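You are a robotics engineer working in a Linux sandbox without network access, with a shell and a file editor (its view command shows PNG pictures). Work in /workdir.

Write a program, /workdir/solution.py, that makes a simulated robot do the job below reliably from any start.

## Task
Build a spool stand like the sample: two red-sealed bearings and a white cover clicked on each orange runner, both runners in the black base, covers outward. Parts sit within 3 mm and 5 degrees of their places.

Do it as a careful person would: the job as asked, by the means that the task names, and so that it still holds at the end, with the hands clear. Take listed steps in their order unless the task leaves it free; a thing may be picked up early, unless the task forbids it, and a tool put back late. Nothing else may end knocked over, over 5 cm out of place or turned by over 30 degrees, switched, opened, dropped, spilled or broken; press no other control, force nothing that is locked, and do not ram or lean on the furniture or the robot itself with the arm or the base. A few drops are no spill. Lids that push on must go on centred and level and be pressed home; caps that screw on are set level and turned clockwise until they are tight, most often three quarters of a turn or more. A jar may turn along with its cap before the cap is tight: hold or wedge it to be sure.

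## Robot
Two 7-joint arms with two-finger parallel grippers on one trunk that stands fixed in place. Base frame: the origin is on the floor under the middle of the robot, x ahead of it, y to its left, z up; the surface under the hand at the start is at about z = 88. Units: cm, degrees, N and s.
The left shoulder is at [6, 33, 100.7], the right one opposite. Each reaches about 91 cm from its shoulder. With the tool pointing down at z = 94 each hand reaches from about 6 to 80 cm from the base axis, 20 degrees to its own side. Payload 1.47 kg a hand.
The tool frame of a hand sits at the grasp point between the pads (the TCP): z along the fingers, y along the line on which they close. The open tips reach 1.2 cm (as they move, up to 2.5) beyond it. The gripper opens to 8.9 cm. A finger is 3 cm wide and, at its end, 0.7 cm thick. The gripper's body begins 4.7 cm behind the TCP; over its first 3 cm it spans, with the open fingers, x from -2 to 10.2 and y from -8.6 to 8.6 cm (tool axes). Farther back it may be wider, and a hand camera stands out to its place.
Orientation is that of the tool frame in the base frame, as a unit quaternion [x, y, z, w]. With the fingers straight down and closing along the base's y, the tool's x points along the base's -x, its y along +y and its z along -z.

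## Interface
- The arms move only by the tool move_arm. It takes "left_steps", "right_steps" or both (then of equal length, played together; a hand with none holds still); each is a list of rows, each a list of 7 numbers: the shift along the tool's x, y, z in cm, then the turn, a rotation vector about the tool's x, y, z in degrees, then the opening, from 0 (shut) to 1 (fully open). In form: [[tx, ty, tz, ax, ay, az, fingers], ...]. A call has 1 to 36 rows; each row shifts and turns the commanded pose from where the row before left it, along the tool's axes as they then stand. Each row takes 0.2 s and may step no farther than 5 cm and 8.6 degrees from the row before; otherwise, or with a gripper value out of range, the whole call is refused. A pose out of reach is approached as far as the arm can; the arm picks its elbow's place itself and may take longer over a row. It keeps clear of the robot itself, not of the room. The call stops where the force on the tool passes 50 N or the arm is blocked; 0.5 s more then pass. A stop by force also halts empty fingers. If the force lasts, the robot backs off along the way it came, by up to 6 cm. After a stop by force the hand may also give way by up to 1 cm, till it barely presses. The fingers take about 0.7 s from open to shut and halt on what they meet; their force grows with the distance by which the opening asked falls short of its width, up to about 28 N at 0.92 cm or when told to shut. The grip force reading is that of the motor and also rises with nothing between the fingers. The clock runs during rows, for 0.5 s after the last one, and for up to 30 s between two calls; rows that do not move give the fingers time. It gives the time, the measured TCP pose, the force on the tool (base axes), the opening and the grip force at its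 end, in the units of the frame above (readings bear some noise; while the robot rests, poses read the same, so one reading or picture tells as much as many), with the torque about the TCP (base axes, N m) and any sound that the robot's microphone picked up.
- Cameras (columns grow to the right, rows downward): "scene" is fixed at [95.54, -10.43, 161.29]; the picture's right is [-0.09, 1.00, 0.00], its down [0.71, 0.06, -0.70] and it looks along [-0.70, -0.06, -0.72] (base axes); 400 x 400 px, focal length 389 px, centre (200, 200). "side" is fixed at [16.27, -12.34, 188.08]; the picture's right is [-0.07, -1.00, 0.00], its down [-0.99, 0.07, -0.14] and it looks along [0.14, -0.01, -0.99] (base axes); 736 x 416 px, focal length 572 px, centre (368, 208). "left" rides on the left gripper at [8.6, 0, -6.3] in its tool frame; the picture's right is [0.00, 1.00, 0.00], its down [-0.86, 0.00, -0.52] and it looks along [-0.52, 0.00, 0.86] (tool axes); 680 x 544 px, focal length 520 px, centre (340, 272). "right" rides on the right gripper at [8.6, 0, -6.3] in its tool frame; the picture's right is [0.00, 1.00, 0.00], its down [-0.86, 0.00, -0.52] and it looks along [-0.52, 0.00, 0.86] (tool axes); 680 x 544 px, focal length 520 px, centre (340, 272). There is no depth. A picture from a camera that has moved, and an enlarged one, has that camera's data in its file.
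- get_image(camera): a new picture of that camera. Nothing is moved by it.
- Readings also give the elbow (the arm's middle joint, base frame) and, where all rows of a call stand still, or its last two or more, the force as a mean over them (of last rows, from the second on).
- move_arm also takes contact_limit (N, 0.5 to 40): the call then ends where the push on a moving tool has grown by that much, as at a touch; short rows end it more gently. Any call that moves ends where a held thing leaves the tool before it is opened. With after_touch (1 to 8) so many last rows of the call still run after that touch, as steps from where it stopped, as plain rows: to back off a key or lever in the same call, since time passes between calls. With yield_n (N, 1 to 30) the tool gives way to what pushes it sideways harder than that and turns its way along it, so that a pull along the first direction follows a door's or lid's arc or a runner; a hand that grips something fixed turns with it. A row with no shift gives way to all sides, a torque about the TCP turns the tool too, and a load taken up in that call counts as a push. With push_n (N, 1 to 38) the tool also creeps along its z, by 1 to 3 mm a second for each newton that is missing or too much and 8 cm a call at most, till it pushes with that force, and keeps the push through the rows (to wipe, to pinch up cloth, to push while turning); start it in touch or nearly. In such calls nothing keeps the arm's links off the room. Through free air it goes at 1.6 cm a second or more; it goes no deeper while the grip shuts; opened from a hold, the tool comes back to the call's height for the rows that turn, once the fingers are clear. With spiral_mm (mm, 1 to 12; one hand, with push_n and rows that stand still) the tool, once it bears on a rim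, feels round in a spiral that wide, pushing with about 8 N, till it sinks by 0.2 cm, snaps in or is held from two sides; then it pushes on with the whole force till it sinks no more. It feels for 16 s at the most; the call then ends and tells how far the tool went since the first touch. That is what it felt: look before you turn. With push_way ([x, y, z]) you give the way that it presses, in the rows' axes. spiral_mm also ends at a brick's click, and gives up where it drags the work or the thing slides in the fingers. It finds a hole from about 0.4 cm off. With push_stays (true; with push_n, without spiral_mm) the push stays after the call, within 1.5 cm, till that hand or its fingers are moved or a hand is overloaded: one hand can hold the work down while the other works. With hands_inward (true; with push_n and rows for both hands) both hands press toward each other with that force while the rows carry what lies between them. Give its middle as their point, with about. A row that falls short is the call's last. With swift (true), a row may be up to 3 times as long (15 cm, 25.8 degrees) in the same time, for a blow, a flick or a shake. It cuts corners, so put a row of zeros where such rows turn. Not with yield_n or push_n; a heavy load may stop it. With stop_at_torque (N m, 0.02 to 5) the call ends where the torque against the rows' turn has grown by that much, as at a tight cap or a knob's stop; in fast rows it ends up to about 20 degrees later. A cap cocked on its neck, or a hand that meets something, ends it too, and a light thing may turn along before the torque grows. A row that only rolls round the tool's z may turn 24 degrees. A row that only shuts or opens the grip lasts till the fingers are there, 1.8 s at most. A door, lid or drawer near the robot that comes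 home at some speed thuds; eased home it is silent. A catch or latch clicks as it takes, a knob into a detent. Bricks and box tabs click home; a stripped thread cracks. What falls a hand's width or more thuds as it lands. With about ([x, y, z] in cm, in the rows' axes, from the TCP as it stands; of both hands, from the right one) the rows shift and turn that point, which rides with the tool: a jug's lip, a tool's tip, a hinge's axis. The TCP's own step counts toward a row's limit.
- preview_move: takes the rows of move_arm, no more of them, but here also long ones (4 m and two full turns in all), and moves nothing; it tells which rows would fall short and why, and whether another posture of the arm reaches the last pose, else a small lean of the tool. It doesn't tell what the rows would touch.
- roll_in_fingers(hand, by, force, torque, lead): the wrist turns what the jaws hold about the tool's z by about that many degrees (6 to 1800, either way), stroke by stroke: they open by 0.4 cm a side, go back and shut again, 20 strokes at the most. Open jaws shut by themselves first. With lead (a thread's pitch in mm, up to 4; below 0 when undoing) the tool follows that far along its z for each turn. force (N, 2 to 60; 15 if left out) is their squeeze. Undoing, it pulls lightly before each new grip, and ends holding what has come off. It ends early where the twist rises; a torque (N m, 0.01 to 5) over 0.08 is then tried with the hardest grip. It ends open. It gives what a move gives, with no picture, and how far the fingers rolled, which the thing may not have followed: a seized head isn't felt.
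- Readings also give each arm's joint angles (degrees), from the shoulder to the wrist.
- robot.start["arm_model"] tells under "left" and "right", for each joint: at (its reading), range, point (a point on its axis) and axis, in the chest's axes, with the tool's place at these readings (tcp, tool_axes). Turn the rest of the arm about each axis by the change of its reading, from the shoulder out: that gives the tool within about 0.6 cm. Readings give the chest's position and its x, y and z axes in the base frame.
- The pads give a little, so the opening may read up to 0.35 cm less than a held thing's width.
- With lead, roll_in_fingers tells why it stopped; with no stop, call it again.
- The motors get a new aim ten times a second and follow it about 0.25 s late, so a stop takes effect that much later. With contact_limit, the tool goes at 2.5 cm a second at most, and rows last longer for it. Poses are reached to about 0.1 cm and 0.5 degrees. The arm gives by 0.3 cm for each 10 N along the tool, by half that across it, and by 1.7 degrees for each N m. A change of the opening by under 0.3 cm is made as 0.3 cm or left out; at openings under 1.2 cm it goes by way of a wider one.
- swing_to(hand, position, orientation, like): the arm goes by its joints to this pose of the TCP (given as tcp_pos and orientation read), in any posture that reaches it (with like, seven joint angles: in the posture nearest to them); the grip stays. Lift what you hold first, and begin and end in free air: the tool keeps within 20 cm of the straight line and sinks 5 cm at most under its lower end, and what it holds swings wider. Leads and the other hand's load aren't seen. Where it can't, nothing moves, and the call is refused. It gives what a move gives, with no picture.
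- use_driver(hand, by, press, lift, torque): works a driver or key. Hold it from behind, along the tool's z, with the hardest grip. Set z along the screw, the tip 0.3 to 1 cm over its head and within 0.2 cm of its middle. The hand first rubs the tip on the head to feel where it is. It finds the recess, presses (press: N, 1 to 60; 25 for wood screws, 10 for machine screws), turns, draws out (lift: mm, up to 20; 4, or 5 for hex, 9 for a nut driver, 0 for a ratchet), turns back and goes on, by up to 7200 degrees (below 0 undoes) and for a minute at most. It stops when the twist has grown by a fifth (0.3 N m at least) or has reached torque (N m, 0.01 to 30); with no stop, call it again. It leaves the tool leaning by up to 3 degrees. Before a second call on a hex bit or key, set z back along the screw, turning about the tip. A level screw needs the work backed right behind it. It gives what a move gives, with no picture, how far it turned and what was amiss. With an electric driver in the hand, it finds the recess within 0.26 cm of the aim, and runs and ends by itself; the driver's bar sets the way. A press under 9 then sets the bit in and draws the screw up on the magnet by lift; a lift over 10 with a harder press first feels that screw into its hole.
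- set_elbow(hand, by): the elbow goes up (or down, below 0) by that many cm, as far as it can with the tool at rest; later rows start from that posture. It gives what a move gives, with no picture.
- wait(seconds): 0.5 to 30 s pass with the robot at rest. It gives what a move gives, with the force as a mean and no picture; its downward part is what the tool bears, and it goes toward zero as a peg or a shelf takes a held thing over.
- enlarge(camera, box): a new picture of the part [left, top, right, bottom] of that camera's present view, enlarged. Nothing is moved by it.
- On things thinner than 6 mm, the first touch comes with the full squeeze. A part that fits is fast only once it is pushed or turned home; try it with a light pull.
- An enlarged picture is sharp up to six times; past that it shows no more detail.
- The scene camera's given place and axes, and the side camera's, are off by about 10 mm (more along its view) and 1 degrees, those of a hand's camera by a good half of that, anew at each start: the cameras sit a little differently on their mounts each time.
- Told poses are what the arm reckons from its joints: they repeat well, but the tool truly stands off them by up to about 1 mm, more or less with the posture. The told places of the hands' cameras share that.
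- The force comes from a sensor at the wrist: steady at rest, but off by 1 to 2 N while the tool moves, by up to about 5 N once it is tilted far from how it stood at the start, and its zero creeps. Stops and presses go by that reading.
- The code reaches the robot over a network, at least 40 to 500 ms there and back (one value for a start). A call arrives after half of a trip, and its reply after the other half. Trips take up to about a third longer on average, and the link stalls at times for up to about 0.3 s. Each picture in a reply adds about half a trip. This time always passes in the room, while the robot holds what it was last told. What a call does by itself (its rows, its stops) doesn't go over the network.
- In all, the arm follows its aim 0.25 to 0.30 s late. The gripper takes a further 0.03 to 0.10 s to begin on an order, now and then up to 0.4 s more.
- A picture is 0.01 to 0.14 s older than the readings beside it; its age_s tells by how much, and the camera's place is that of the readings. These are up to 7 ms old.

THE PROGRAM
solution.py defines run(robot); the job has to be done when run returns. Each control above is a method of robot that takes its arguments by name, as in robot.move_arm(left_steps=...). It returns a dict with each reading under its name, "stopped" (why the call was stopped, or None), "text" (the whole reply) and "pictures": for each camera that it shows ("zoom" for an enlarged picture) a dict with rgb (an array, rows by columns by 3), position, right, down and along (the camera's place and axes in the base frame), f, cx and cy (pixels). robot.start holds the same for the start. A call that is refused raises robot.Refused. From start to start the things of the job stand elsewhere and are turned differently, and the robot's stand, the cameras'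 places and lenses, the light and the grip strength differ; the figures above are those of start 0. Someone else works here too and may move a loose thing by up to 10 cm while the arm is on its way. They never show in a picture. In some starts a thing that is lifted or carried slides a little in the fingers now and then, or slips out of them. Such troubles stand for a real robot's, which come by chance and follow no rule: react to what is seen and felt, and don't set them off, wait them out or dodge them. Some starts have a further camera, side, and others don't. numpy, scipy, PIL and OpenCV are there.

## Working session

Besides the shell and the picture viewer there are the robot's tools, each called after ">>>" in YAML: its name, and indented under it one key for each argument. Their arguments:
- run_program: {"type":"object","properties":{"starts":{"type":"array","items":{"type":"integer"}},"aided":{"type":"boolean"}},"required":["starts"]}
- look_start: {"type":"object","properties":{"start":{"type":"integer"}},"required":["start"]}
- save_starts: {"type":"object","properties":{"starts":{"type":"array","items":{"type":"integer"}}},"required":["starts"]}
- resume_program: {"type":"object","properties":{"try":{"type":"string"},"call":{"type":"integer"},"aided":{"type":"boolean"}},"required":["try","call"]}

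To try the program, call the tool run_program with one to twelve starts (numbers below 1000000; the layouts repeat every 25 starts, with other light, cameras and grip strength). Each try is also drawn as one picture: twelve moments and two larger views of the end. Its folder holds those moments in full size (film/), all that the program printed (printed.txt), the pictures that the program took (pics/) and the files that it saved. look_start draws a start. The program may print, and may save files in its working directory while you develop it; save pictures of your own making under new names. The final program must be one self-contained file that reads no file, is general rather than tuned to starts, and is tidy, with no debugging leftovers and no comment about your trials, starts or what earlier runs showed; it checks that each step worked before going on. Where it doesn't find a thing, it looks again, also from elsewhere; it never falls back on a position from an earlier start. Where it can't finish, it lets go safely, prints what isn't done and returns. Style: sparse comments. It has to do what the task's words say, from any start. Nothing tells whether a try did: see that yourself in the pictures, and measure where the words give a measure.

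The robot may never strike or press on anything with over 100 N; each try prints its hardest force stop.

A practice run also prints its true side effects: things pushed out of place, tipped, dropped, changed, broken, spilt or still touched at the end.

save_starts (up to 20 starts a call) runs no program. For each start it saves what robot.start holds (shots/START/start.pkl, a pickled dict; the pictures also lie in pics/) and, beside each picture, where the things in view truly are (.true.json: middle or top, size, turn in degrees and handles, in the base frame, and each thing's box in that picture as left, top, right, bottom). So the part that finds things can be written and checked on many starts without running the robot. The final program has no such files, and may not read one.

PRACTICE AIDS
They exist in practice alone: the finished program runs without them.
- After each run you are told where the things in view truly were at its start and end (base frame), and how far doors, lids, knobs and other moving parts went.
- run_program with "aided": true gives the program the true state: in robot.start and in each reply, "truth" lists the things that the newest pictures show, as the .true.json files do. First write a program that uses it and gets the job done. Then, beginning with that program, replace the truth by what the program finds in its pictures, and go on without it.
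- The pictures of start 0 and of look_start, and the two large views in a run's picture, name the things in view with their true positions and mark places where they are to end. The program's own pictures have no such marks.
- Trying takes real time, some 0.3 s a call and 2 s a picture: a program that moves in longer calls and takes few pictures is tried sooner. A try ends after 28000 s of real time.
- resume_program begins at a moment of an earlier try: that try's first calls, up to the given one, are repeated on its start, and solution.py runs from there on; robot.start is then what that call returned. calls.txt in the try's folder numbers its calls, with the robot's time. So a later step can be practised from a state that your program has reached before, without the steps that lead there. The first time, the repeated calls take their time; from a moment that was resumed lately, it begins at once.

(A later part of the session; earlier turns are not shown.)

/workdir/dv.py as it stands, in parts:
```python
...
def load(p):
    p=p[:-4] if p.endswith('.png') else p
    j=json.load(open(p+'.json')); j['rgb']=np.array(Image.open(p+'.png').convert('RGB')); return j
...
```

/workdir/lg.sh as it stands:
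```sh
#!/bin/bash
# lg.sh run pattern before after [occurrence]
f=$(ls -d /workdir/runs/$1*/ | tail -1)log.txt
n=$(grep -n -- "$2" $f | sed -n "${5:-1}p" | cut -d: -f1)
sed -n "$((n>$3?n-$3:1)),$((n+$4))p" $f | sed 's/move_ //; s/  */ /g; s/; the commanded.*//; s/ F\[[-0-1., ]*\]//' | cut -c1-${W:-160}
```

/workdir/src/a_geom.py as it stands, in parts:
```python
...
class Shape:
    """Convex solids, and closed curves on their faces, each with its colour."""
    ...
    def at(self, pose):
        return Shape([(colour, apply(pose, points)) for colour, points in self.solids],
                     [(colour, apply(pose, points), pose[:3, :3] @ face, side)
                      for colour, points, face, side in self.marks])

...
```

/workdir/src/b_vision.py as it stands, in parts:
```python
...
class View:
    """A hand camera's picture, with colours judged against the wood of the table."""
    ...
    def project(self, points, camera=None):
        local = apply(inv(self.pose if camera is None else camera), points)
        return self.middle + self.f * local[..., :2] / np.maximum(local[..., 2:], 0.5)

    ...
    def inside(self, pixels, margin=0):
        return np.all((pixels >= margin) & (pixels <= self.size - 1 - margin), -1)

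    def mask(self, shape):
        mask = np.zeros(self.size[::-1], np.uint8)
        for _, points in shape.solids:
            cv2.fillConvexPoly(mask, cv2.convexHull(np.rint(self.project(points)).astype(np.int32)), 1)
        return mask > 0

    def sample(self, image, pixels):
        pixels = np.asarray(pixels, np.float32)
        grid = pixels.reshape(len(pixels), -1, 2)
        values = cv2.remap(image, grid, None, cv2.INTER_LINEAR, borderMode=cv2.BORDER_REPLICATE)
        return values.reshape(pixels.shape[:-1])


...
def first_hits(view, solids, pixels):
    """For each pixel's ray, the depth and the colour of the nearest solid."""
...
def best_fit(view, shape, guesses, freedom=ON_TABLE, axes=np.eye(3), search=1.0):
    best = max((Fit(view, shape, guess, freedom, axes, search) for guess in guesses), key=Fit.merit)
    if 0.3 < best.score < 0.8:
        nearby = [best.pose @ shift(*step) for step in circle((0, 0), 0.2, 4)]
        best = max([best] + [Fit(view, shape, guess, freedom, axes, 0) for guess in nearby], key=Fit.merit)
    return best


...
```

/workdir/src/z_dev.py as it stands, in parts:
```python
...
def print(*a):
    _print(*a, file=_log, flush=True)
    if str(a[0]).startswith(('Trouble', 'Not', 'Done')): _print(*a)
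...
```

```bash
cd /workdir && sed -n '173,271p' runs/013_start3/log.txt | sed 's/move_ //; s/  */ /g; s/; the commanded.*//' | cut -c1-190
```

```text
> bring_near R runner(49.78,8.61,87.99 y-109.5 t0.0)
> pick R bearing(76.43,-20.02,88.00 y0.0 t0.0) grip(w2.20 lean12 x0.2)
 #153 316.6 r (50.15,7.27,100.09 y48.7 t179.5) F[-0.4, -0.6, 0.1] w3.28 j7=5 e-26,124 
 #154 320.2 r (74.07,-21.40,95.48 y30.1 t168.4) F[-0.9, 0.0, 0.2] w3.28 j7=-13 e-34,120 
 fit#155 sight (76.54,-20.06,88.02 y0.0 t0.0) d[ 0.11 -0.04 0.02][0. 0. 0.] s1.00 n112
 #156 322.6 r (75.90,-20.46,95.82 y30.1 t167.9) F[-1.1, -0.3, 0.0] w3.28 j7=-13 e-34,118 
 #157 325.9 r (76.75,-19.96,90.91 y30.1 t167.9) F[-0.8, 0.1, 0.4] w3.28 j7=-12 e-33,116 7 
 #158 327.2 r (76.79,-19.97,91.26 y30.1 t167.8) F[-1.1, 0.0, 4.5] w0.92 j7=-12 e-33,116 
 #159 328.9 r (76.77,-19.98,91.25 y30.1 t168.0) F[-0.7, 0.2, 0.2] w3.23 j7=-12 e-33,116 
Trouble: the fingers shut to 0.9 cm on a bearing of 2.2 cm
> bring_near R runner(49.78,8.61,87.99 y-109.5 t0.0)
> pick R bearing(76.54,-20.06,88.02 y0.0 t0.0) grip(w2.20 lean12 x0.2)
 #160 333.6 r (76.78,-19.97,91.27 y30.1 t168.0) F[-0.6, 0.3, 0.3] w3.23 j7=-12 e-33,116 
 #161 335.5 r (76.81,-19.91,93.93 y30.1 t168.0) F[-1.1, 0.0, 0.5] w3.23 j7=-13 e-33,117 
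 #162 337.0 r (74.22,-21.39,95.40 y30.1 t168.0) F[-0.8, -0.1, 0.3] w3.23 j7=-13 e-34,120 
 fit#163 sight (76.40,-19.76,88.02 y0.0 t0.0) d[-0.14 0.31 0. ][0. 0. 0.] s0.09 n10
 #164 338.7 r (76.53,-21.36,95.76 y29.9 t168.0) F[-0.7, 0.0, 0.6] w3.23 j7=-14 e-33,117 
 #165 342.0 r (77.41,-20.85,90.82 y30.1 t168.0) F[-1.0, -0.1, 0.2] w3.23 j7=-14 e-33,116 7 
 #166 343.3 r (77.41,-20.85,90.83 y30.1 t168.0) F[-1.0, 0.0, 0.2] w2.16 j7=-14 e-33,116 
 #167 344.8 r (77.40,-20.82,93.27 y30.1 t168.0) F[-0.9, 0.1, -0.3] w2.16 j7=-14 e-33,116 
> put_down R (65.00,-20.00,88.02 y0.0 t0.0)
 #168 346.4 r (76.88,-20.99,100.76 y29.9 t168.2) F[-0.7, -0.3, -0.4] w2.16 j7=-15 e-32,116 
 #169 348.8 r (65.26,-19.74,101.25 y30.0 t167.7) F[-0.6, -0.1, -0.1] w2.16 j7=-12 e-34,127 
 #170 353.3 r (65.22,-19.77,93.38 y29.9 t167.9) F[-1.0, 0.0, 0.3] w2.16 j7=-12 e-35,126 7 
 fit#171 measure_hold (65.08,-19.82,90.61 y-0.0 t0.5) d[0.08 0.06 0.1 ][-0.11 0.41 0.02] s1.00 n183
 #172 355.1 r (65.18,-19.94,91.92 y30.0 t167.8) F[-1.0, -0.1, 0.0] w2.16 j7=-11 e-35,126 
 #173 357.8 r (65.17,-19.96,90.92 y30.0 t167.5) F[-1.3, 0.4, 0.7] w2.16 j7=-11 e-35,126 3 TOUCH 
 #174 359.8 r (65.03,-19.98,90.87 y30.0 t167.5) F[-1.3, 0.2, 0.3] w3.15 j7=-11 e-35,126 
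 #175 361.3 r (64.27,-20.45,94.79 y30.0 t167.5) F[-0.8, 0.0, -0.1] w3.15 j7=-13 e-34,127 
> pick R bearing(65.00,-20.00,88.02 y0.0 t0.0) grip(w2.20 lean0 x0.0)
 #176 362.5 r (64.28,-20.45,94.77 y30.0 t167.5) F[-0.8, 0.2, 0.2] w3.15 j7=-13 e-35,127 
 #177 364.4 r (63.86,-20.36,95.83 y15.2 t179.7) F[-0.7, -0.4, -0.1] w3.15 j7=5 e-33,125 
 fit#178 sight (65.05,-20.04,88.03 y0.0 t0.0) d[ 0.05 -0.04 0.01][0. 0. 0.] s1.00 n107
 #179 366.1 r (64.97,-20.06,95.67 y15.1 t179.7) F[-0.3, -0.2, 0.3] w3.15 j7=5 e-33,124 
 #180 369.5 r (65.12,-20.03,90.62 y15.1 t179.6) F[-0.7, -0.3, 0.0] w3.15 j7=6 e-33,123 7 
 #181 370.8 r (65.13,-20.02,90.59 y15.2 t179.5) F[-0.8, -0.3, -0.1] w2.21 j7=6 e-33,123 
 #182 372.3 r (65.09,-20.04,93.07 y15.2 t179.5) F[-0.7, -0.4, -0.4] w2.21 j7=6 e-33,124 
> mount R runner(49.78,8.61,87.99 y-109.5 t0.0) axle 2 
 #183 373.4 r (65.08,-19.94,93.90 y15.1 t179.6) F[-0.6, -0.5, -0.4] w2.21 j7=6 e-33,124 
 #184 376.0 r (54.54,0.39,98.62 y73.5 t179.8) F[-0.8, -0.3, 0.0] w0.97 j7=-27 e-29,124 stopped in row 8 (right hand): the held thing left the tool
Trouble: a bearing slipped out of the right hand
> find bearing(54.53,0.38,88.00 y58.5 t0.0)
 #185 377.5 l (30.10,35.01,114.15 y-0.0 t179.6) F[-0.4, -0.2, 0.1] w8.88 j7=3 e37,126 
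> search L bearing(54.53,0.38,88.00 y58.5 t0.0)
 #186 381.4 r (29.94,-35.10,113.98 y0.2 t179.7) F[-0.6, -0.3, -0.2] w0.97 j7=-16 e-25,125 
 #187 385.1 l (50.42,0.34,114.24 y0.3 t148.9) F[-0.5, -0.4, 0.0] w8.88 j7=50 e30,130 
> bring_near R runner(49.78,8.61,87.99 y-109.5 t0.0)
> pick R bearing(57.03,-4.86,87.76 y0.0 t0.9) grip(w2.20 lean-12 x-0.0)
 #189 390.6 r (29.98,-35.08,113.98 y-0.3 t179.7) F[-0.5, -0.3, 0.1] w3.23 j7=-17 e-25,125 
 #190 394.0 l (30.10,35.07,114.08 y-0.5 t179.7) F[-0.3, -0.4, -0.3] w8.88 j7=2 e36,126 
 #191 397.9 r (57.13,-4.52,95.64 y89.7 t167.9) F[-1.1, 0.1, -0.3] w3.23 j7=-43 e-28,123 
 fit#192 sight (57.17,-4.68,87.98 y-0.0 t0.7) d[0.14 0.18 0.21][-0.4 0.2 -0. ] s0.54 n53
 #193 399.6 r (57.26,-3.97,95.67 y90.2 t167.5) F[-1.1, -0.2, -0.4] w3.23 j7=-43 e-27,122 
 #194 402.7 r (57.21,-4.85,90.88 y90.1 t167.8) F[-1.3, 0.1, -0.4] w3.23 j7=-41 e-28,122 7 
 #195 404.0 r (57.26,-4.70,91.30 y90.1 t168.1) F[-1.8, 0.8, 5.5] w0.88 j7=-41 e-28,122 
 #196 405.7 r (57.26,-4.71,91.32 y90.1 t168.1) F[-1.2, 0.3, -0.6] w3.19 j7=-41 e-28,122 
Trouble: the fingers shut to 0.9 cm on a bearing of 2.2 cm
> bring_near R runner(49.78,8.61,87.99 y-109.5 t0.0)
> pick R bearing(57.17,-4.68,87.98 y-0.0 t0.7) grip(w2.20 lean-12 x-0.0)
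 #197 410.5 r (57.26,-4.71,91.33 y90.0 t168.1) F[-1.2, 0.1, -0.4] w3.19 j7=-41 e-28,122 
 #198 411.7 r (57.18,-4.88,94.01 y90.1 t167.7) F[-0.7, -0.4, -0.7] w3.19 j7=-42 e-28,122 
 #199 413.2 r (57.22,-4.22,95.97 y90.2 t167.8) F[-0.9, 0.2, -0.6] w3.19 j7=-43 e-28,122 
 fit#200 sight (57.17,-4.68,87.98 y-0.0 t0.7) d[-0. 0. 0.][-0. -0. -0.] s0.00 n0
> search R bearing(57.17,-4.68,87.98 y-0.0 t0.7)
 #201 417.8 r (53.07,-4.72,114.18 y-0.3 t149.1) F[-2.4, 1.9, 0.1] w3.19 j7=42 e-30,130 
Trouble: a bearing has moved
> bring_near R runner(49.78,8.61,87.99 y-109.5 t0.0)
> pick R bearing(57.98,-4.72,87.68 y0.0 t0.0) grip(w2.20 lean-12 x-0.0)
 #203 425.9 r (57.99,-4.42,95.56 y89.6 t168.1) F[-1.2, 0.0, -0.3] w3.19 j7=-43 e-28,122 
 fit#204 sight (58.11,-4.76,87.97 y0.0 t0.5) d[ 0.13 -0.04 0.29][ 0.4 0.27 -0. ] s0.54 n53
 #205 427.6 r (58.21,-4.06,95.75 y90.3 t168.4) F[-1.3, 0.0, -0.2] w3.19 j7=-43 e-27,122 
 #206 430.9 r (58.13,-5.04,90.91 y90.3 t168.4) F[-1.1, 0.0, 0.1] w3.19 j7=-42 e-28,121 7 
 #207 432.9 r (58.16,-4.87,91.31 y90.1 t168.6) F[-1.5, -0.1, 0.8] w1.01 j7=-42 e-28,122 stopped in row 1 (right hand): the held thing left the tool
 #208 434.6 r (58.18,-4.88,91.30 y90.1 t168.6) F[-1.2, -0.2, -0.2] w3.19 j7=-42 e-28,122 
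Trouble: the fingers shut to 1.0 cm on a bearing of 2.2 cm
> bring_near R runner(49.78,8.61,87.99 y-109.5 t0.0)
> pick R bearing(58.11,-4.76,87.97 y0.0 t0.5) grip(w2.20 lean-12 x-0.0)
 #209 439.4 r (58.18,-4.88,91.31 y90.1 t168.6) F[-1.2, -0.3, -0.4] w3.19 j7=-42 e-28,122 
 #210 440.5 r (58.17,-4.93,94.35 y90.1 t168.6) F[-1.1, -0.2, -0.5] w3.19 j7=-43 e-28,122 
 #211 442.0 r (58.06,-4.30,95.95 y90.1 t167.8) F[-1.2, 0.0, -0.3] w3.19 j7=-43 e-27,122 
 fit#212 sight (58.11,-4.76,87.97 y0.0 t0.5) d[0. 0. 0.][ 0. 0. -0.] s0.00 n0
> search R bearing(58.11,-4.76,87.97 y0.0 t0.5)
 #213 446.5 r (53.99,-4.77,114.20 y-0.2 t149.1) F[-2.6, 1.6, 0.0] w3.19 j7=42 e-30,130 
Trouble: a bearing has moved
> pick R bearing(59.12,-4.86,87.65 y0.0 t0.1) grip(w2.20 lean0 x-0.0)
 #215 450.9 r (59.17,-6.12,95.51 y89.8 t179.8) F[-0.7, -0.6, 0.3] w3.19 j7=-51 e-31,124 
 fit#216 sight (59.25,-4.89,88.05 y0.0 t0.2) d[ 0.13 -0.03 0.4 ][ 0.03 0.15 -0. ] s1.00 n107
 #217 452.8 r (59.32,-4.95,95.64 y89.7 t179.6) F[-1.0, -0.2, -0.2] w3.19 j7=-50 e-30,123 
 #218 455.9 r (59.30,-4.92,90.65 y90.2 t179.6) F[-0.6, -0.6, 0.3] w3.19 j7=-49 e-30,123 7 
 #219 457.3 r (59.26,-4.92,90.68 y90.2 t179.8) F[-0.5, -0.7, 0.1] w2.16 j7=-50 e-30,123 
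 #220 458.8 r (59.32,-4.92,93.20 y90.2 t179.8) F[-0.6, -0.6, -0.4] w2.16 j7=-50 e-30,123 
> mount R runner(49.78,8.61,87.99 y-109.5 t0.0) axle 2 
 #221 460.0 r (59.30,-4.94,93.97 y90.3 t179.8) F[-0.4, -0.5, -0.1] w2.16 j7=-50 e-30,123 
 #222 462.3 r (50.99,6.99,100.08 y92.3 t179.7) F[-0.6, -0.6, -0.3] w2.16 j7=-39 e-26,124 
 fit#223 sight (49.80,8.61,88.01 y-109.5 t0.0) d[-0.01 0.02 0.02][0. 0. 0.01] s0.93 n271
 fit#224 measure_hold (50.99,7.06,97.49 y2.3 t0.3) d[-0.01 0.07 0.02][-0.3 0.2 -0. ] s1.00 n176
 #225 465.5 r (51.21,3.62,93.66 y92.8 t179.5) F[-0.7, -0.6, -0.2] w1.01 j7=-42 e-28,125 stopped in row 5 (right hand): the held thing left the tool
Trouble: a bearing slipped out of the right hand
Not finished: a bearing slipped out of the right hand
```

```bash
cd /workdir && ls runs/013_start3/ | head -80 | tr '\n' ' '; ls runs/013_start1 | tr '\n' ' ' | cut -c1-900; cat mont.py dv.py
```

```text
calls.txt film film.png fit0048.jpg fit0055.jpg fit0056.jpg fit0058.jpg fit0064.jpg fit0067.jpg fit0074.jpg fit0075.jpg fit0077.jpg fit0083.jpg fit0089.jpg fit0097.jpg fit0098.jpg fit0100.jpg fit0106.jpg fit0113.jpg fit0119.jpg fit0128.jpg fit0136.jpg fit0143.jpg fit0144.jpg fit0146.jpg fit0152.jpg fit0155.jpg fit0163.jpg fit0171.jpg fit0178.jpg fit0192.jpg fit0200.jpg fit0204.jpg fit0212.jpg fit0216.jpg fit0223.jpg fit0224.jpg fits.pkl floor.png log.txt pics printed.txt solution.py calls.txt film film.png fit0048.jpg fit0055.jpg fit0056.jpg fit0058.jpg fit0064.jpg fit0067.jpg fit0074.jpg fit0075.jpg fit0077.jpg fit0083.jpg fit0086.jpg fit0094.jpg fit0095.jpg fit0097.jpg fit0103.jpg fit0110.jpg fit0114.jpg fit0123.jpg fit0130.jpg fit0137.jpg fit0138.jpg fit0140.jpg fit0148.jpg fit0152.jpg fit0159.jpg fit0166.jpg fit0173.jpg fit0174.jpg fit0176.jpg fit0182.jpg fit0186.jpg fit0194.jpg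 fit0195.jpg fit0197.jpg fit0204.jpg fit0211.jpg fit0217.jpg fit0223.jpg fit0226.jpg fit0229.jpg fit0230.jpg fit0238.jpg fit0240.jpg fit0241.jpg fit0243.jpg fit0251.jpg fit0255.jpg fit0261.jpg fit0264.jpg fit0267.jpg fit0268.jpg fit0275.jpg fit0277.jpg fit0283.jpg fit0289.jpg fit0295.jpg fit0301.jpg fit0307.jpg fit0326.jpg fit0332.jpg fit0335.jpg fit0339.jpg fit0340.jpg fit0347.jpg fit0349.jpg fit0355.jpg fit0361.jpg fit0367.jpg fit0373.jpg fit0379.jpg fit0394.jpg fit0400.jpg fit0403.jpg 
import cv2,sys,numpy as np
# mont.py out cols scale files...
out,cols,sc=sys.argv[1],int(sys.argv[2]),float(sys.argv[3])
ims=[cv2.imread(f) for f in sys.argv[4:]]
h=max(i.shape[0] for i in ims);w=max(i.shape[1] for i in ims)
res=[]
for f,i in zip(sys.argv[4:],ims):
    c=np.zeros((h,w,3),np.uint8);c[:i.shape[0],:i.shape[1]]=i
    c=cv2.resize(c,None,fx=sc,fy=sc,interpolation=cv2.INTER_AREA)
    cv2.putText(c,f.split('/')[-1][:-4],(3,12),0,.4,(0,255,255),1);res.append(c)
while len(res)%cols: res.append(np.zeros_like(res[0]))
cv2.imwrite(out,np.vstack([np.hstack(res[i:i+cols]) for i in range(0,len(res),cols)]))
import pickle,glob,time,sys
exec(''.join(open(f).read() for f in sorted(glob.glob('src/[a-y]_*.py'))))
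np.set_printoptions(suppress=True,precision=3,linewidth=200)
KIND={'runner':'runner','runner cover':'cover','stand base':'base','red-sealed bearing':'bearing'}
def tpose(t):
    k=KIND[t['name']];c=SHAPES[k].centre
    return k,shift(*t['centre'][:2],88)@turn(z=t['yaw'])@shift(-c[0],-c[1])
def draw(rgb,view,items):
    im=cv2.cvtColor(np.asarray(rgb,np.uint8),cv2.COLOR_RGB2BGR)
    for shape,pose in items:
        p,n,c=visible_edges(view,shape,pose)
        for u in view.project(apply(pose,p)): cv2.circle(im,tuple(np.rint(u).astype(int)),1,(0,255,0),-1)
    return im
import json
from PIL import Image
def load(p):
    p=p[:-4] if p.endswith('.png') else p
    j=json.load(open(p+'.json')); j['rgb']=np.array(Image.open(p+'.png').convert('RGB')); return j
CAMT=frame(Rotation.from_matrix(np.column_stack([[0,1,0],[-.856,0,-.517],[-.517,0,.856]])).as_matrix(),(8.6,0,-6.3))
def mkview(p,corr=np.eye(4),opening=8.88):
    pic=load(p); v=View(pic,corr,finger_shape(8).at(shift(z=500))); v.blockers=finger_shape(opening).at(v.told@inv(CAMT)); v.picture=pic; return v
```

```bash
cd /workdir && mkdir -p v && python3 mont.py v/m.png 3 0.7 runs/013_start3/fit0155.jpg runs/013_start3/fit0163.jpg runs/013_start3/fit0192.jpg runs/013_start3/fit0200.jpg runs/013_start3/fit0216.jpg runs/013_start1/fit0277.jpg
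```

```text
(no output)
```

View /workdir/v/m.png

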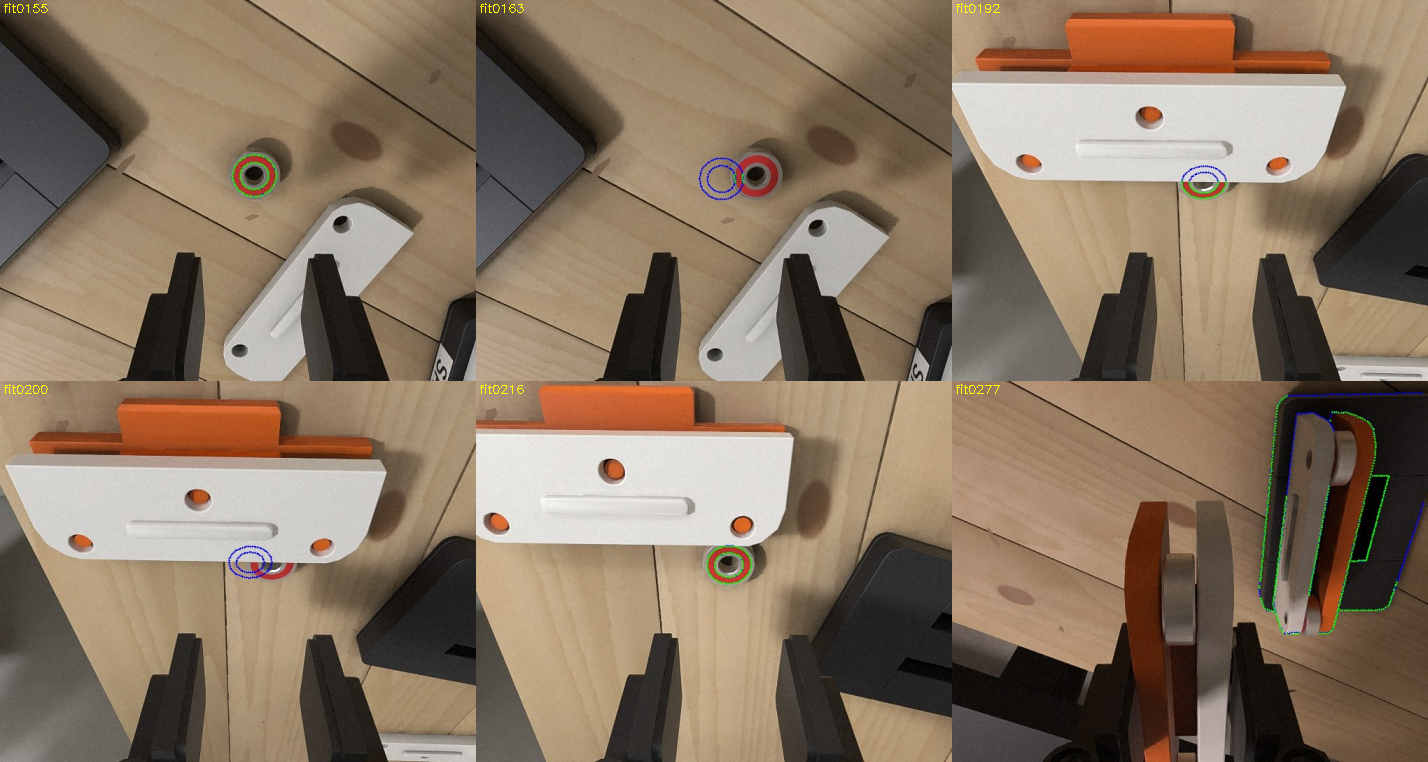

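```bash
cd /workdir && grep -n "TEXT" runs/013_start0/log.txt | head -3 | cut -c1-500; ./lg.sh 013_start0 "Trouble" 14 2 1; echo; grep -n "other arm\|Trouble" runs/013_start6/log.txt | cut -c1-260 | head
```

```text
122:      TEXT time: 200.7 | left_tcp_pos: [28.86, -24.39, 97.08] | left_orientation: [-0.352, 0.936, -0.002, 0.001] | left_wrist_force: [-0.5, 0.1, 0.3] | left_wrist_torque: [-0.02, -0.08, 0.0] | left_grip_width: 4.76 | left_gripper_force: 0.0 | left_joint angles: [45.1, 33.4, 33.4, 75.7, -18.3, 76.0, -60.3] | left_elbow: [17.89, 16.9, 122.81] | left hand out of reach, approached as far as the arm can: row 2 (row 2: the arm woul
124:      TEXT time: 202.8 | left_tcp_pos: [28.82, -24.38, 95.65] | left_orientation: [-0.351, 0.936, 0.0, 0.0] | left_wrist_force: [-0.3, 0.1, 0.0] | left_wrist_torque: [-0.01, -0.05, 0.0] | left_grip_width: 4.76 | left_gripper_force: 0.0 | left_joint angles: [65.2, 30.0, 4.2, 77.9, -2.2, 72.2, -69.3] | left_elbow: [13.7, 15.42, 123.5] | left hand out of reach, approached as far as the arm can: row 4 (row 4: the arm would meet t
134:      TEXT time: 209.8 | left_tcp_pos: [28.77, -24.38, 97.21] | left_orientation: [-0.351, 0.936, 0.0, 0.0] | left_wrist_force: [-0.3, -0.2, -0.1] | left_wrist_torque: [0.02, -0.04, -0.01] | left_grip_width: 4.76 | left_gripper_force: 0.0 | left_joint angles: [64.8, 29.7, 4.9, 75.9, -2.5, 74.5, -69.1] | left_elbow: [13.69, 15.6, 123.6] | left hand out of reach, approached as far as the arm can: row 2 (row 2: the arm would mee
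 fit#107 sits (32.65,1.51,89.02 y-116.3 t0.2) d[-0.01 -0. 0.02][ 0.17 -0.01 0. ] s1.00 n91
> pick L cover(29.66,-26.08,88.00 y40.8 t0.0) grip(w3.68 lean0 x-0.0)
 #108 189.0 l (30.00,34.97,113.93 y-0.0 t179.7) F[-0.2, 0.0, 0.0] w5.95 j7=-3 e33,126 
 #109 192.4 r (29.83,-34.99,114.11 y-0.3 t179.7) F[-0.1, 0.0, 0.2] w2.89 j7=-21 e-22,125 
 #110 196.7 l (29.48,-23.93,100.92 y-139.4 t179.7) F[-0.4, 0.4, 0.4] w5.95 j7=-62 e17,123 
 #111 198.4 l (29.43,-23.87,99.37 y-139.3 t179.7) F[-0.4, 0.1, 0.0] w5.95 j7=-62 e17,123 7 
 fit#112 sight (29.68,-26.06,87.97 y41.0 t0.0) d[ 0.03 -0. -0.03][0. 0. 0.18] s0.92 n264
 #113 199.7 l (29.43,-23.88,99.38 y-138.8 t179.7) F[-0.5, 0.3, 0.0] w4.76 j7=-61 e17,123 
 #114 200.7 l (28.86,-24.39,97.08 y-138.8 t179.7) F[-0.5, 0.1, 0.3] w4.76 j7=-60 e17,123 
 TEXT time: 200.7 | left_tcp_pos: [28.86, -24.39, 97.08] | left_orientation: [-0.352, 0.936, -0.002, 0.001] | left_wrist_force: [-0.5, 0.1, 0.3] | left_wrist_to
 #115 202.8 l (28.82,-24.38,95.65 y-138.9 t180.0) F[-0.3, 0.1, 0.0] w4.76 j7=-69 e15,124 7 
 TEXT time: 202.8 | left_tcp_pos: [28.82, -24.38, 95.65] | left_orientation: [-0.351, 0.936, 0.0, 0.0] | left_wrist_force: [-0.3, 0.1, 0.0] | left_wrist_torque:
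 #116 203.8 l (28.81,-24.37,95.65 y-138.9 t180.0) F[-0.5, 0.1, 0.1] w2.45 j7=-69 e15,124 
 #117 204.8 l (28.81,-24.38,95.66 y-138.9 t180.0) F[-0.4, 0.0, 0.0] w4.62 j7=-69 e15,124 
Trouble: the fingers shut to 2.5 cm on a cover of 3.7 cm
> pick L cover(29.68,-26.06,87.97 y41.0 t0.0) grip(w3.68 lean0 x-0.0)
 #118 206.0 l (28.81,-24.38,95.66 y-138.9 t180.0) F[-0.3, 0.1, 0.0] w5.95 j7=-69 e15,124 

97:Trouble: the fingers shut to 2.5 cm on a cover of 3.7 cm
103:Trouble: a cover has moved
144:Trouble: the cover does not go onto its seat
148:Trouble: the right arm fell short: stopped in row 4 (left hand): the force on the tool passed its limit at 63 N (the readings are from after the stop) (hand on the other arm); the commanded pose is now the measured one
152:Trouble: the right arm fell short: stopped in row 4 (left hand): the force on the tool passed its limit at 71 N (the readings are from after the stop) (hand on the other arm); the commanded pose is now the measured one
156:Trouble: the right arm fell short: stopped in row 4 (left hand): the force on the tool passed its limit at 71 N (the readings are from after the stop) (hand on the other arm); the commanded pose is now the measured one
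157:Not finished: the right arm fell short: stopped in row 4 (left hand): the force on the tool passed its limit at 71 N (the readings are from after the stop) (hand on the other arm); the commanded pose is now the measured one
```

```bash
cd /workdir && grep -c . runs/013_start*/log.txt; grep -h "Trouble" runs/013_start*/log.txt | sort | uniq -c; grep -n "^  edge" runs/013_start*/log.txt | awk -F: '{a[$1]=$0} END{for(k in a) print a[k]}' | sort | sed 's/,88.00//g; s/ t0.0//g' | cut -c1-330
```

```text
runs/013_start0/log.txt:152
runs/013_start1/log.txt:502
runs/013_start2/log.txt:318
runs/013_start3/log.txt:271
runs/013_start4/log.txt:335
runs/013_start5/log.txt:339
runs/013_start6/log.txt:157
runs/013_start7/log.txt:349
      3 Trouble: a bearing has moved
      2 Trouble: a bearing slipped out of the right hand
      2 Trouble: a cover has moved
      1 Trouble: a runner does not sit where it should
      1 Trouble: a runner has moved
      1 Trouble: swing_to was refused: it found no way there; nothing moved
      1 Trouble: the cover does not go onto its seat
      2 Trouble: the fingers shut to 0.9 cm on a bearing of 2.2 cm
      1 Trouble: the fingers shut to 1.0 cm on a bearing of 2.2 cm
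      4 Trouble: the fingers shut to 2.5 cm on a cover of 3.7 cm
      1 Trouble: the left hand met something on its way
      1 Trouble: the right arm fell short: stopped in row 4 (left hand): the force on the tool passed its limit at 63 N (the readings are from after the stop) (hand on the other arm); the commanded pose is now the measured one
      2 Trouble: the right arm fell short: stopped in row 4 (left hand): the force on the tool passed its limit at 71 N (the readings are from after the stop) (hand on the other arm); the commanded pose is now the measured one
      3 Trouble: the runner does not go onto its seat
runs/013_start0/log.txt:47:  edge 23.0 base(40.18,-16.34 y86.1) runner(43.35,9.86 y-90.7) cover(54.04,-20.15 y-13.8) runner(28.25,-0.08 y-116.1) bearing(37.79,-1.60 y0.0) cover(29.66,-26.08 y40.8) bearing(31.65,-43.42 y0.0) bearing(28.95,-14.87 y0.0) bearing(27.15,16.95 y0.0)
runs/013_start1/log.txt:41:  edge 44.0 base(67.13,-10.77 y-150.4) runner(54.65,0.30 y63.9) runner(61.82,7.46 y-87.5) cover(52.17,-26.70 y-105.0) cover(68.67,-29.63 y33.3) bearing(69.18,7.81 y0.0) bearing(54.42,-9.53 y0.0) bearing(81.82,-1.51 y0.0) bearing(48.95,-15.28 y0.0)
runs/013_start2/log.txt:41:  edge 27.0 base(53.17,-19.01 y178.8) runner(32.68,20.45 y-127.0) runner(44.24,13.81 y-108.2) cover(42.20,-5.56 y-7.1) cover(57.70,-8.25 y-2.8) bearing(39.17,3.00 y0.0) bearing(33.72,-18.45 y0.0) bearing(39.62,-18.26 y0.0) bearing(49.38,3.00 y0.0)
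runs/013_start3/log.txt:41:  edge 44.0 base(70.04,-9.34 y163.2) cover(72.17,-27.28 y-2.3) runner(64.22,10.36 y-108.6) runner(55.08,0.35 y179.6) cover(60.91,-22.96 y-90.2) bearing(55.86,-27.36 y0.0) bearing(76.43,-20.02 y0.0) bearing(53.05,13.12 y0.0) bearing(48.94,-12.21 y0.0)
runs/013_start4/log.txt:43:  edge 28.0 base(60.41,-9.64 y89.7) runner(34.90,5.93 y-111.0) runner(46.69,10.58 y-85.8) cover(34.81,-7.77 y-98.7) cover(32.52,-21.70 y-84.5) bearing(47.72,-8.84 y0.0) bearing(47.18,-28.95 y0.0) bearing(53.03,0.26 y0.0) bearing(48.92,-24.56 y0.0)
runs/013_start5/log.txt:41:  edge 44.0 base(79.96,-11.24 y55.5) runner(54.73,-0.14 y-95.8) cover(51.38,-33.16 y-67.6) cover(73.02,-22.85 y157.5) runner(61.62,14.20 y-106.8) bearing(65.26,-1.27 y0.0) bearing(56.52,-12.90 y0.0) bearing(54.62,8.96 y0.0) bearing(70.07,-15.86 y0.0)
runs/013_start6/log.txt:41:  edge 28.0 base(48.76,-8.08 y156.8) cover(34.70,-10.13 y42.8) runner(35.22,13.56 y83.1) runner(43.68,10.90 y-106.3) cover(49.01,-24.91 y27.3) bearing(33.83,1.91 y0.0) bearing(32.91,-18.01 y0.0) bearing(38.66,-29.05 y0.0) bearing(48.70,23.13 y0.0)
runs/013_start7/log.txt:41:  edge 44.0 base(77.41,-11.73 y81.8) runner(52.55,-8.25 y-107.6) runner(62.61,-6.11 y-102.9) cover(54.96,-20.49 y176.6) cover(64.12,-31.19 y-176.2) bearing(65.45,12.66 y0.0) bearing(56.17,15.58 y0.0) bearing(67.23,-15.79 y0.0) bearing(63.76,-20.59 y0.0)
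```

```bash
cd /workdir && sed -n '84,157p' runs/013_start6/log.txt | sed 's/move_ //; s/  */ /g; s/; the commanded.*//' | cut -c1-170; grep -n "would meet" -r runs/013_start0/calls.txt | head -2 | cut -c1-700
```

```text
 #81 153.5 r (32.76,17.96,95.86 y104.7 t179.4) F[0.1, 0.4, -0.2] w2.95 j7=-35 e-21,126 
 #82 155.2 r (34.27,12.51,100.12 y104.7 t179.4) F[0.2, 0.4, 0.3] w2.95 j7=-42 e-25,128 
 fit#83 sight (35.16,13.56,88.01 y82.9 t0.0) d[ 0.01 -0. 0. ][0. 0. 0.08] s0.98 n405
 fit#83 sits (32.74,18.11,88.90 y82.9 t0.1) d[0. 0.01 0.04][-0.01 0.13 0. ] s1.00 n117
> pick R cover(34.70,-10.13,88.00 y42.8 t0.0) grip(w3.68 lean0 x0.0)
 #84 156.8 r (34.28,12.52,100.14 y104.7 t179.5) F[0.3, 0.4, 0.3] w5.95 j7=-42 e-25,128 
 #85 159.5 r (32.73,-9.62,99.55 y43.1 t180.0) F[0.1, 0.7, 0.2] w5.95 j7=-10 e-34,129 
 fit#86 sight (34.73,-10.19,88.03 y42.8 t0.0) d[-0.02 -0.06 0.03][0. 0. 0.08] s0.95 n266
 #87 160.8 r (32.74,-9.60,99.55 y43.2 t180.0) F[0.2, 0.6, 0.3] w4.75 j7=-10 e-34,129 
 #88 161.9 r (33.50,-8.82,95.60 y43.1 t179.9) F[0.0, 0.1, 0.4] w4.75 j7=-9 e-33,130 
 #89 164.9 r (33.51,-8.84,90.65 y42.7 t180.0) F[0.1, 0.4, 0.6] w4.75 j7=-8 e-32,130 7 
 #90 166.0 r (33.51,-8.85,90.66 y42.7 t179.5) F[-0.1, 0.6, 0.5] w2.45 j7=-8 e-32,130 
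 #91 167.2 r (33.51,-8.85,90.66 y42.7 t179.5) F[0.0, 0.4, 0.4] w4.63 j7=-8 e-32,130 
Trouble: the fingers shut to 2.5 cm on a cover of 3.7 cm
> pick R cover(34.73,-10.19,88.03 y42.8 t0.0) grip(w3.68 lean0 x0.0)
 #92 168.4 r (33.51,-8.85,90.65 y42.7 t179.5) F[0.0, 0.4, 0.5] w5.95 j7=-8 e-32,130 
 #93 169.3 r (33.46,-8.89,94.01 y42.7 t179.5) F[0.2, 0.5, 0.2] w5.95 j7=-8 e-33,130 
 #94 170.8 r (32.62,-9.61,99.60 y42.7 t179.9) F[-0.1, 0.4, 0.2] w5.95 j7=-9 e-34,129 
 fit#95 sight (34.73,-10.19,88.03 y42.8 t0.0) d[0. 0. 0.][0. 0. 0.] s0.00 n0
Trouble: a cover has moved
> pick R cover(36.82,-15.72,88.03 y38.9 t0.0) grip(w3.68 lean0 x0.0)
 #96 172.8 r (34.75,-15.06,99.57 y39.2 t179.9) F[0.0, 0.7, 0.2] w5.95 j7=-13 e-34,129 
 fit#97 sight (36.82,-15.70,88.03 y38.9 t0.0) d[0.01 0.01 0. ][ 0. 0. -0.] s0.95 n267
 #98 174.1 r (34.75,-15.05,99.58 y39.2 t179.9) F[0.2, 0.6, 0.3] w4.75 j7=-13 e-34,129 
 #99 175.2 r (35.70,-14.28,95.61 y39.2 t179.9) F[0.2, 0.1, 0.3] w4.75 j7=-12 e-33,130 
 #100 178.2 r (35.73,-14.26,90.56 y38.7 t179.9) F[0.2, 0.4, 0.5] w4.75 j7=-12 e-33,130 7 
 #101 179.4 r (35.73,-14.26,90.55 y38.7 t179.9) F[0.2, 0.4, 0.5] w3.67 j7=-12 e-33,130 
 #102 180.7 r (35.73,-14.27,93.02 y38.6 t179.9) F[0.1, 0.4, 0.0] w3.67 j7=-12 e-33,130 
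> mount R runner(35.16,13.56,88.01 y82.9 t0.0) cover 
 #103 181.6 r (35.70,-14.26,93.99 y38.6 t179.9) F[0.1, 0.4, 0.1] w3.67 j7=-12 e-33,130 
 #104 184.7 r (27.01,15.99,100.22 y83.0 t179.6) F[0.1, 0.3, 0.2] w3.67 j7=-11 e-24,128 
 fit#105 sight (35.16,13.56,87.99 y82.9 t0.0) d[ 0. -0. -0.02][ 0. 0. -0.01] s0.95 n294
> search R runner(35.16,13.56,88.01 y82.9 t0.0)
 #106 188.6 r (29.83,13.74,114.22 y0.4 t149.1) F[0.2, 0.2, 0.1] w3.67 j7=80 e-27,130 
 #108 190.4 r (29.93,23.57,114.16 y-0.7 t149.0) F[-2.7, -12.4, -1.1] w3.67 j7=86 e-18,126 
 #110 194.5 r (27.06,16.15,100.15 y82.7 t179.8) F[0.1, 0.1, 0.1] w3.67 j7=-6 e-25,128 
 fit#111 sight (35.16,13.56,88.02 y82.9 t0.0) d[ 0.02 -0.07 -0.03][0. 0. 0.15] s0.95 n286
> search R runner(35.09,13.55,88.05 y82.8 t0.0)
 #112 198.4 r (29.94,13.68,114.19 y0.2 t148.9) F[-0.1, 0.2, 0.1] w3.67 j7=81 e-28,130 
 #114 200.3 r (29.93,23.54,114.26 y-0.5 t148.9) F[-2.9, -12.9, -0.7] w3.67 j7=88 e-18,125 
 #116 204.2 r (26.99,16.08,100.13 y82.7 t179.9) F[0.0, 0.2, 0.1] w3.67 j7=1 e-26,126 
 fit#117 sight (35.18,13.57,88.03 y82.9 t0.0) d[ 0.04 -0.11 -0.02][0. 0. 0.14] s0.95 n296
> search R runner(35.06,13.54,88.05 y82.8 t0.0)
 #118 208.2 r (29.92,13.60,114.21 y0.2 t149.0) F[0.0, 0.2, 0.1] w3.67 j7=80 e-28,130 
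 #120 210.1 r (29.94,23.57,114.24 y-0.4 t148.8) F[-2.3, -13.0, -0.9] w3.67 j7=89 e-18,125 
 #122 214.1 r (27.10,16.09,100.17 y82.5 t179.6) F[0.1, 0.2, 0.3] w3.67 j7=10 e-27,123 
 fit#123 sight (35.18,13.57,88.02 y82.9 t0.0) d[ 0.05 -0.09 -0.04][0. 0. 0.18] s0.96 n292
> search R runner(35.09,13.54,88.05 y82.7 t0.0)
 #124 218.0 r (29.87,13.71,114.19 y0.6 t149.0) F[-0.2, 0.1, -0.3] w3.67 j7=82 e-28,130 
 #126 219.9 r (29.94,23.57,114.15 y-0.5 t148.8) F[-2.4, -12.6, -1.1] w3.67 j7=91 e-18,124 
 #128 223.9 r (27.09,16.15,100.15 y82.6 t179.9) F[-0.2, 0.3, 0.0] w3.67 j7=14 e-26,121 
 fit#129 sight (35.17,13.54,88.01 y82.9 t0.0) d[ 0. -0.09 -0.02][0. 0. 0.1] s0.96 n293
> search R runner(35.08,13.55,88.04 y82.8 t0.0)
 #130 227.8 r (29.95,13.68,114.18 y0.2 t148.9) F[0.0, 0.1, -0.3] w3.67 j7=87 e-28,129 
 #132 229.7 r (29.91,23.57,114.19 y-0.5 t148.9) F[-2.4, -13.1, -0.5] w3.67 j7=91 e-17,124 
 #134 233.7 r (27.06,16.10,100.16 y82.5 t179.7) F[-0.1, 0.5, 0.0] w3.67 j7=16 e-26,120 
 fit#135 sight (35.16,13.57,87.99 y82.9 t0.0) d[ 0.04 -0.07 -0.05][0. 0. 0.13] s0.96 n298
> search R runner(35.09,13.55,88.04 y82.8 t0.0)
 #136 237.6 r (29.83,13.73,114.18 y0.3 t149.1) F[-0.1, 0.1, -0.2] w3.67 j7=89 e-28,129 
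 #138 239.5 r (29.94,23.55,114.19 y-0.4 t148.5) F[-2.2, -12.1, -1.1] w3.67 j7=91 e-18,124 
Trouble: the cover does not go onto its seat
> put_aside R
> put_down R (38.99,22.16,88.03 y-0.4 t0.0)
 #140 241.4 r (30.40,24.82,110.34 y1.5 t154.9) F[-3.6, -1.5, 0.2] w3.67 j7=91 e-20,124 stopped in row 4 (left hand): the force on the tool passed its limit at 63 N (the r
Trouble: the right arm fell short: stopped in row 4 (left hand): the force on the tool passed its limit at 63 N (the readings are from after the stop) (hand on the other 
> put_aside R
> put_down R (39.05,24.16,88.03 y1.5 t0.0)
 #141 242.8 r (30.80,26.13,107.89 y3.1 t158.2) F[-4.6, -3.7, 0.0] w3.67 j7=90 e-21,123 stopped in row 4 (left hand): the force on the tool passed its limit at 71 N (the r
Trouble: the right arm fell short: stopped in row 4 (left hand): the force on the tool passed its limit at 71 N (the readings are from after the stop) (hand on the other 
> put_aside R
> put_down R (37.77,24.63,88.03 y-41.9 t0.0)
 #142 244.2 r (30.59,27.28,105.54 y-10.8 t159.8) F[-0.9, 0.7, -1.5] w3.67 j7=104 e-20,123 stopped in row 4 (left hand): the force on the tool passed its limit at 71 N (th
Trouble: the right arm fell short: stopped in row 4 (left hand): the force on the tool passed its limit at 71 N (the readings are from after the stop) (hand on the other 
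Not finished: the right arm fell short: stopped in row 4 (left hand): the force on the tool passed its limit at 71 N (the readings are from after the stop) (hand on the o
```

```bash
cd /workdir && head -c 1500 runs/013_start0/calls.txt; python3 - <<'E'
import pickle
s=pickle.load(open('shots/0/start.pkl','rb'))
print(s.keys()); print(s['arm_model']['left'])
E
```

```text
1 6.7 s move_arm
2 12.3 s move_arm
3 12.4 s get_image
4 14.6 s move_arm
5 14.6 s get_image
6 16.9 s move_arm
7 19.6 s move_arm
8 19.7 s get_image
9 21.8 s move_arm
10 21.9 s get_image
11 26.5 s move_arm
12 29.4 s move_arm
13 31.0 s move_arm
14 34.8 s move_arm
15 36.0 s move_arm
16 37.5 s move_arm
17 42.4 s move_arm
18 42.5 s get_image
19 45.6 s move_arm
20 45.7 s get_image
21 48.7 s move_arm
22 48.8 s get_image
23 49.7 s move_arm
24 52.6 s move_arm
25 52.7 s get_image
26 53.6 s move_arm
27 56.7 s move_arm
28 56.8 s get_image
29 62.6 s move_arm
30 65.7 s move_arm
31 67.8 s move_arm
32 69.4 s move_arm
33 72.9 s move_arm
34 74.1 s move_arm
35 75.6 s move_arm
36 80.0 s move_arm
37 80.1 s get_image
38 81.4 s swing_to
39 84.5 s move_arm
40 84.5 s get_image
41 86.0 s swing_to
42 88.2 s move_arm
43 90.1 s move_arm
44 90.2 s get_image
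45 91.2 s move_arm
46 92.5 s swing_to
47 95.4 s move_arm
48 95.5 s get_image
49 96.9 s swing_to
50 100.0 s move_arm
51 100.0 s get_image
52 111.3 s move_arm
53 114.3 s move_arm
54 117.0 s move_arm
55 117.0 s get_image
56 118.1 s move_arm
57 119.1 s move_arm
58 122.0 s move_arm
59 123.0 s move_arm
60 124.2 s move_arm
61 125.7 s move_arm
62 127.0 s move_arm
63 132.6 s move_arm
64 132.7 s get_image
65 134.1 s move_arm
66 136.3 s move_arm
67 137.4 s move_arm
68 138.6 s move_arm
69 140.1 s move_arm
70 141.8 s move_arm
71 141.8 s get_image
72 142.8 s move_arm
73 145.8 s move_arm
74 147.1 s move_arm
75 148.3 s move_arm
76 149.3 s move_arm
77 151.2 s move_arm
78dict_keys(['stopped', 'text', 'time', 'left_tcp_pos', 'left_orientation', 'left_wrist_force', 'left_wrist_torque', 'left_grip_width', 'left_gripper_force', 'left_joint angles', 'left_elbow', 'right_tcp_pos', 'right_orientation', 'right_wrist_force', 'right_wrist_torque', 'right_grip_width', 'right_gripper_force', 'right_joint angles', 'right_elbow', 'chest position', 'chest axes', 'pictures', 'arm_model'])
{'at': [39.35, 3.34, 6.79, 79.39, -0.3, 97.31, -133.92], 'range': [[-175.0, 175.0], [-116.0, 118.0], [-175.0, 175.0], [-3.0, 181.0], [-175.0, 175.0], [-95.0, 178.0], [-175.0, 175.0]], 'point': [[6.0, 33.0, 0.0], [6.0, 33.0, 0.0], [7.32, 31.92, 29.25], [10.95, 28.14, 28.95], [33.88, 4.41, 40.98], [33.88, 4.41, 40.98], [39.13, -1.07, 31.28]], 'axis': [[0.0, 0.0, -1.0], [0.6341, 0.7733, 0.0], [-0.0451, 0.037, -0.9983], [0.7208, 0.6931, -0.0069], [-0.6881, 0.7144, -0.1269], [0.7204, 0.6936, -0.0016], [0.0014, 0.0008, 1.0]], 'slides': [False, False, False, False, False, False, False], 'tcp': [39.11, -1.08, 16.3], 'tool_axes': [[-1.0, 0.0, 0.0015], [0.0, 1.0, -0.0008], [-0.0014, -0.0008, -1.0]]}
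```

```bash
cd /workdir && python3 mont.py v/m.png 3 0.7 runs/013_start6/fit0105.jpg runs/013_start1/fit0268.jpg runs/013_start1/fit0267.jpg runs/013_start1/fit0275.jpg runs/013_start1/fit0243.jpg runs/013_start1/fit0251.jpg
```

```text
(no output)
```

View /workdir/v/m.png

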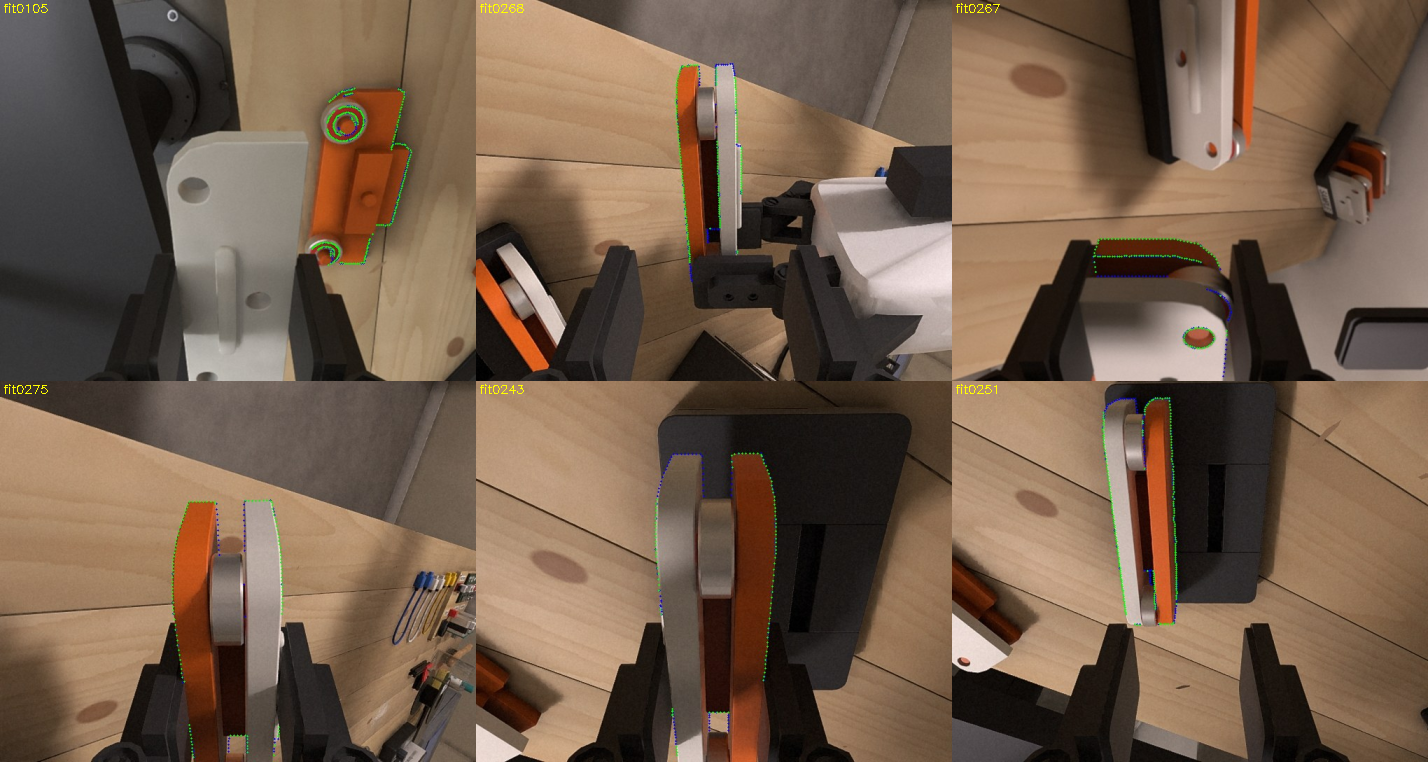

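```bash
cd /workdir && cat > rp.py <<'E'
from dv import *
def replay(run, n, who=None):
    for r in pickle.load(open(f'runs/{run}/fits.pkl','rb')):
        if r['n']==n and who in (None,r['who']):
            pic=dict(r['pic']); pic['rgb']=cv2.imdecode(pic['rgb'],1)
            v=View(pic,np.eye(4),Shape(r['blockers'][0]),r['wood']); v.pose=r['pose']; v.picture=pic
            return v,Shape(*r['shape']),r
E
python3 - <<'E'
from rp import *
for run,n in (('013_start6',105),('013_start1',307)):
    v,sh,r=replay(run,n)
    fit=best_fit(v,sh,r['guesses'],*r['a'],**r['k']); placed=sh.at(fit.pose)
    pixels = np.argwhere(v.mask(placed))[::11, ::-1]
    free = ~v.mask(v.blockers)[pixels[:, 1], pixels[:, 0]]
    colours = first_hits(v, placed.solids + v.blockers.solids, pixels)[1]
    print(fit.score,free.mean(),v.inside(v.project(placed.points)).mean(),v.mask(v.blockers).mean(),[(c,np.mean(colours==c).round(2),v.sample(v.likeness[c], pixels[colours == c]).mean()) for c in ('orange','white','black') if (colours==c).any()], v.wood)
E
```

```text
0.9525389976767341 0.0 1.0 1.0 [('orange', np.float64(0.82), np.float32(0.98955226))] [0.167 0.263 4.803]
0.7312186978297162 1.0 0.955078125 0.23106347318339102 [('orange', np.float64(0.18), np.float32(0.9307916)), ('white', np.float64(0.25), np.float32(0.36102206)), ('black', np.float64(0.51), np.float32(0.987668))] [0.205 0.235 4.756]
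```

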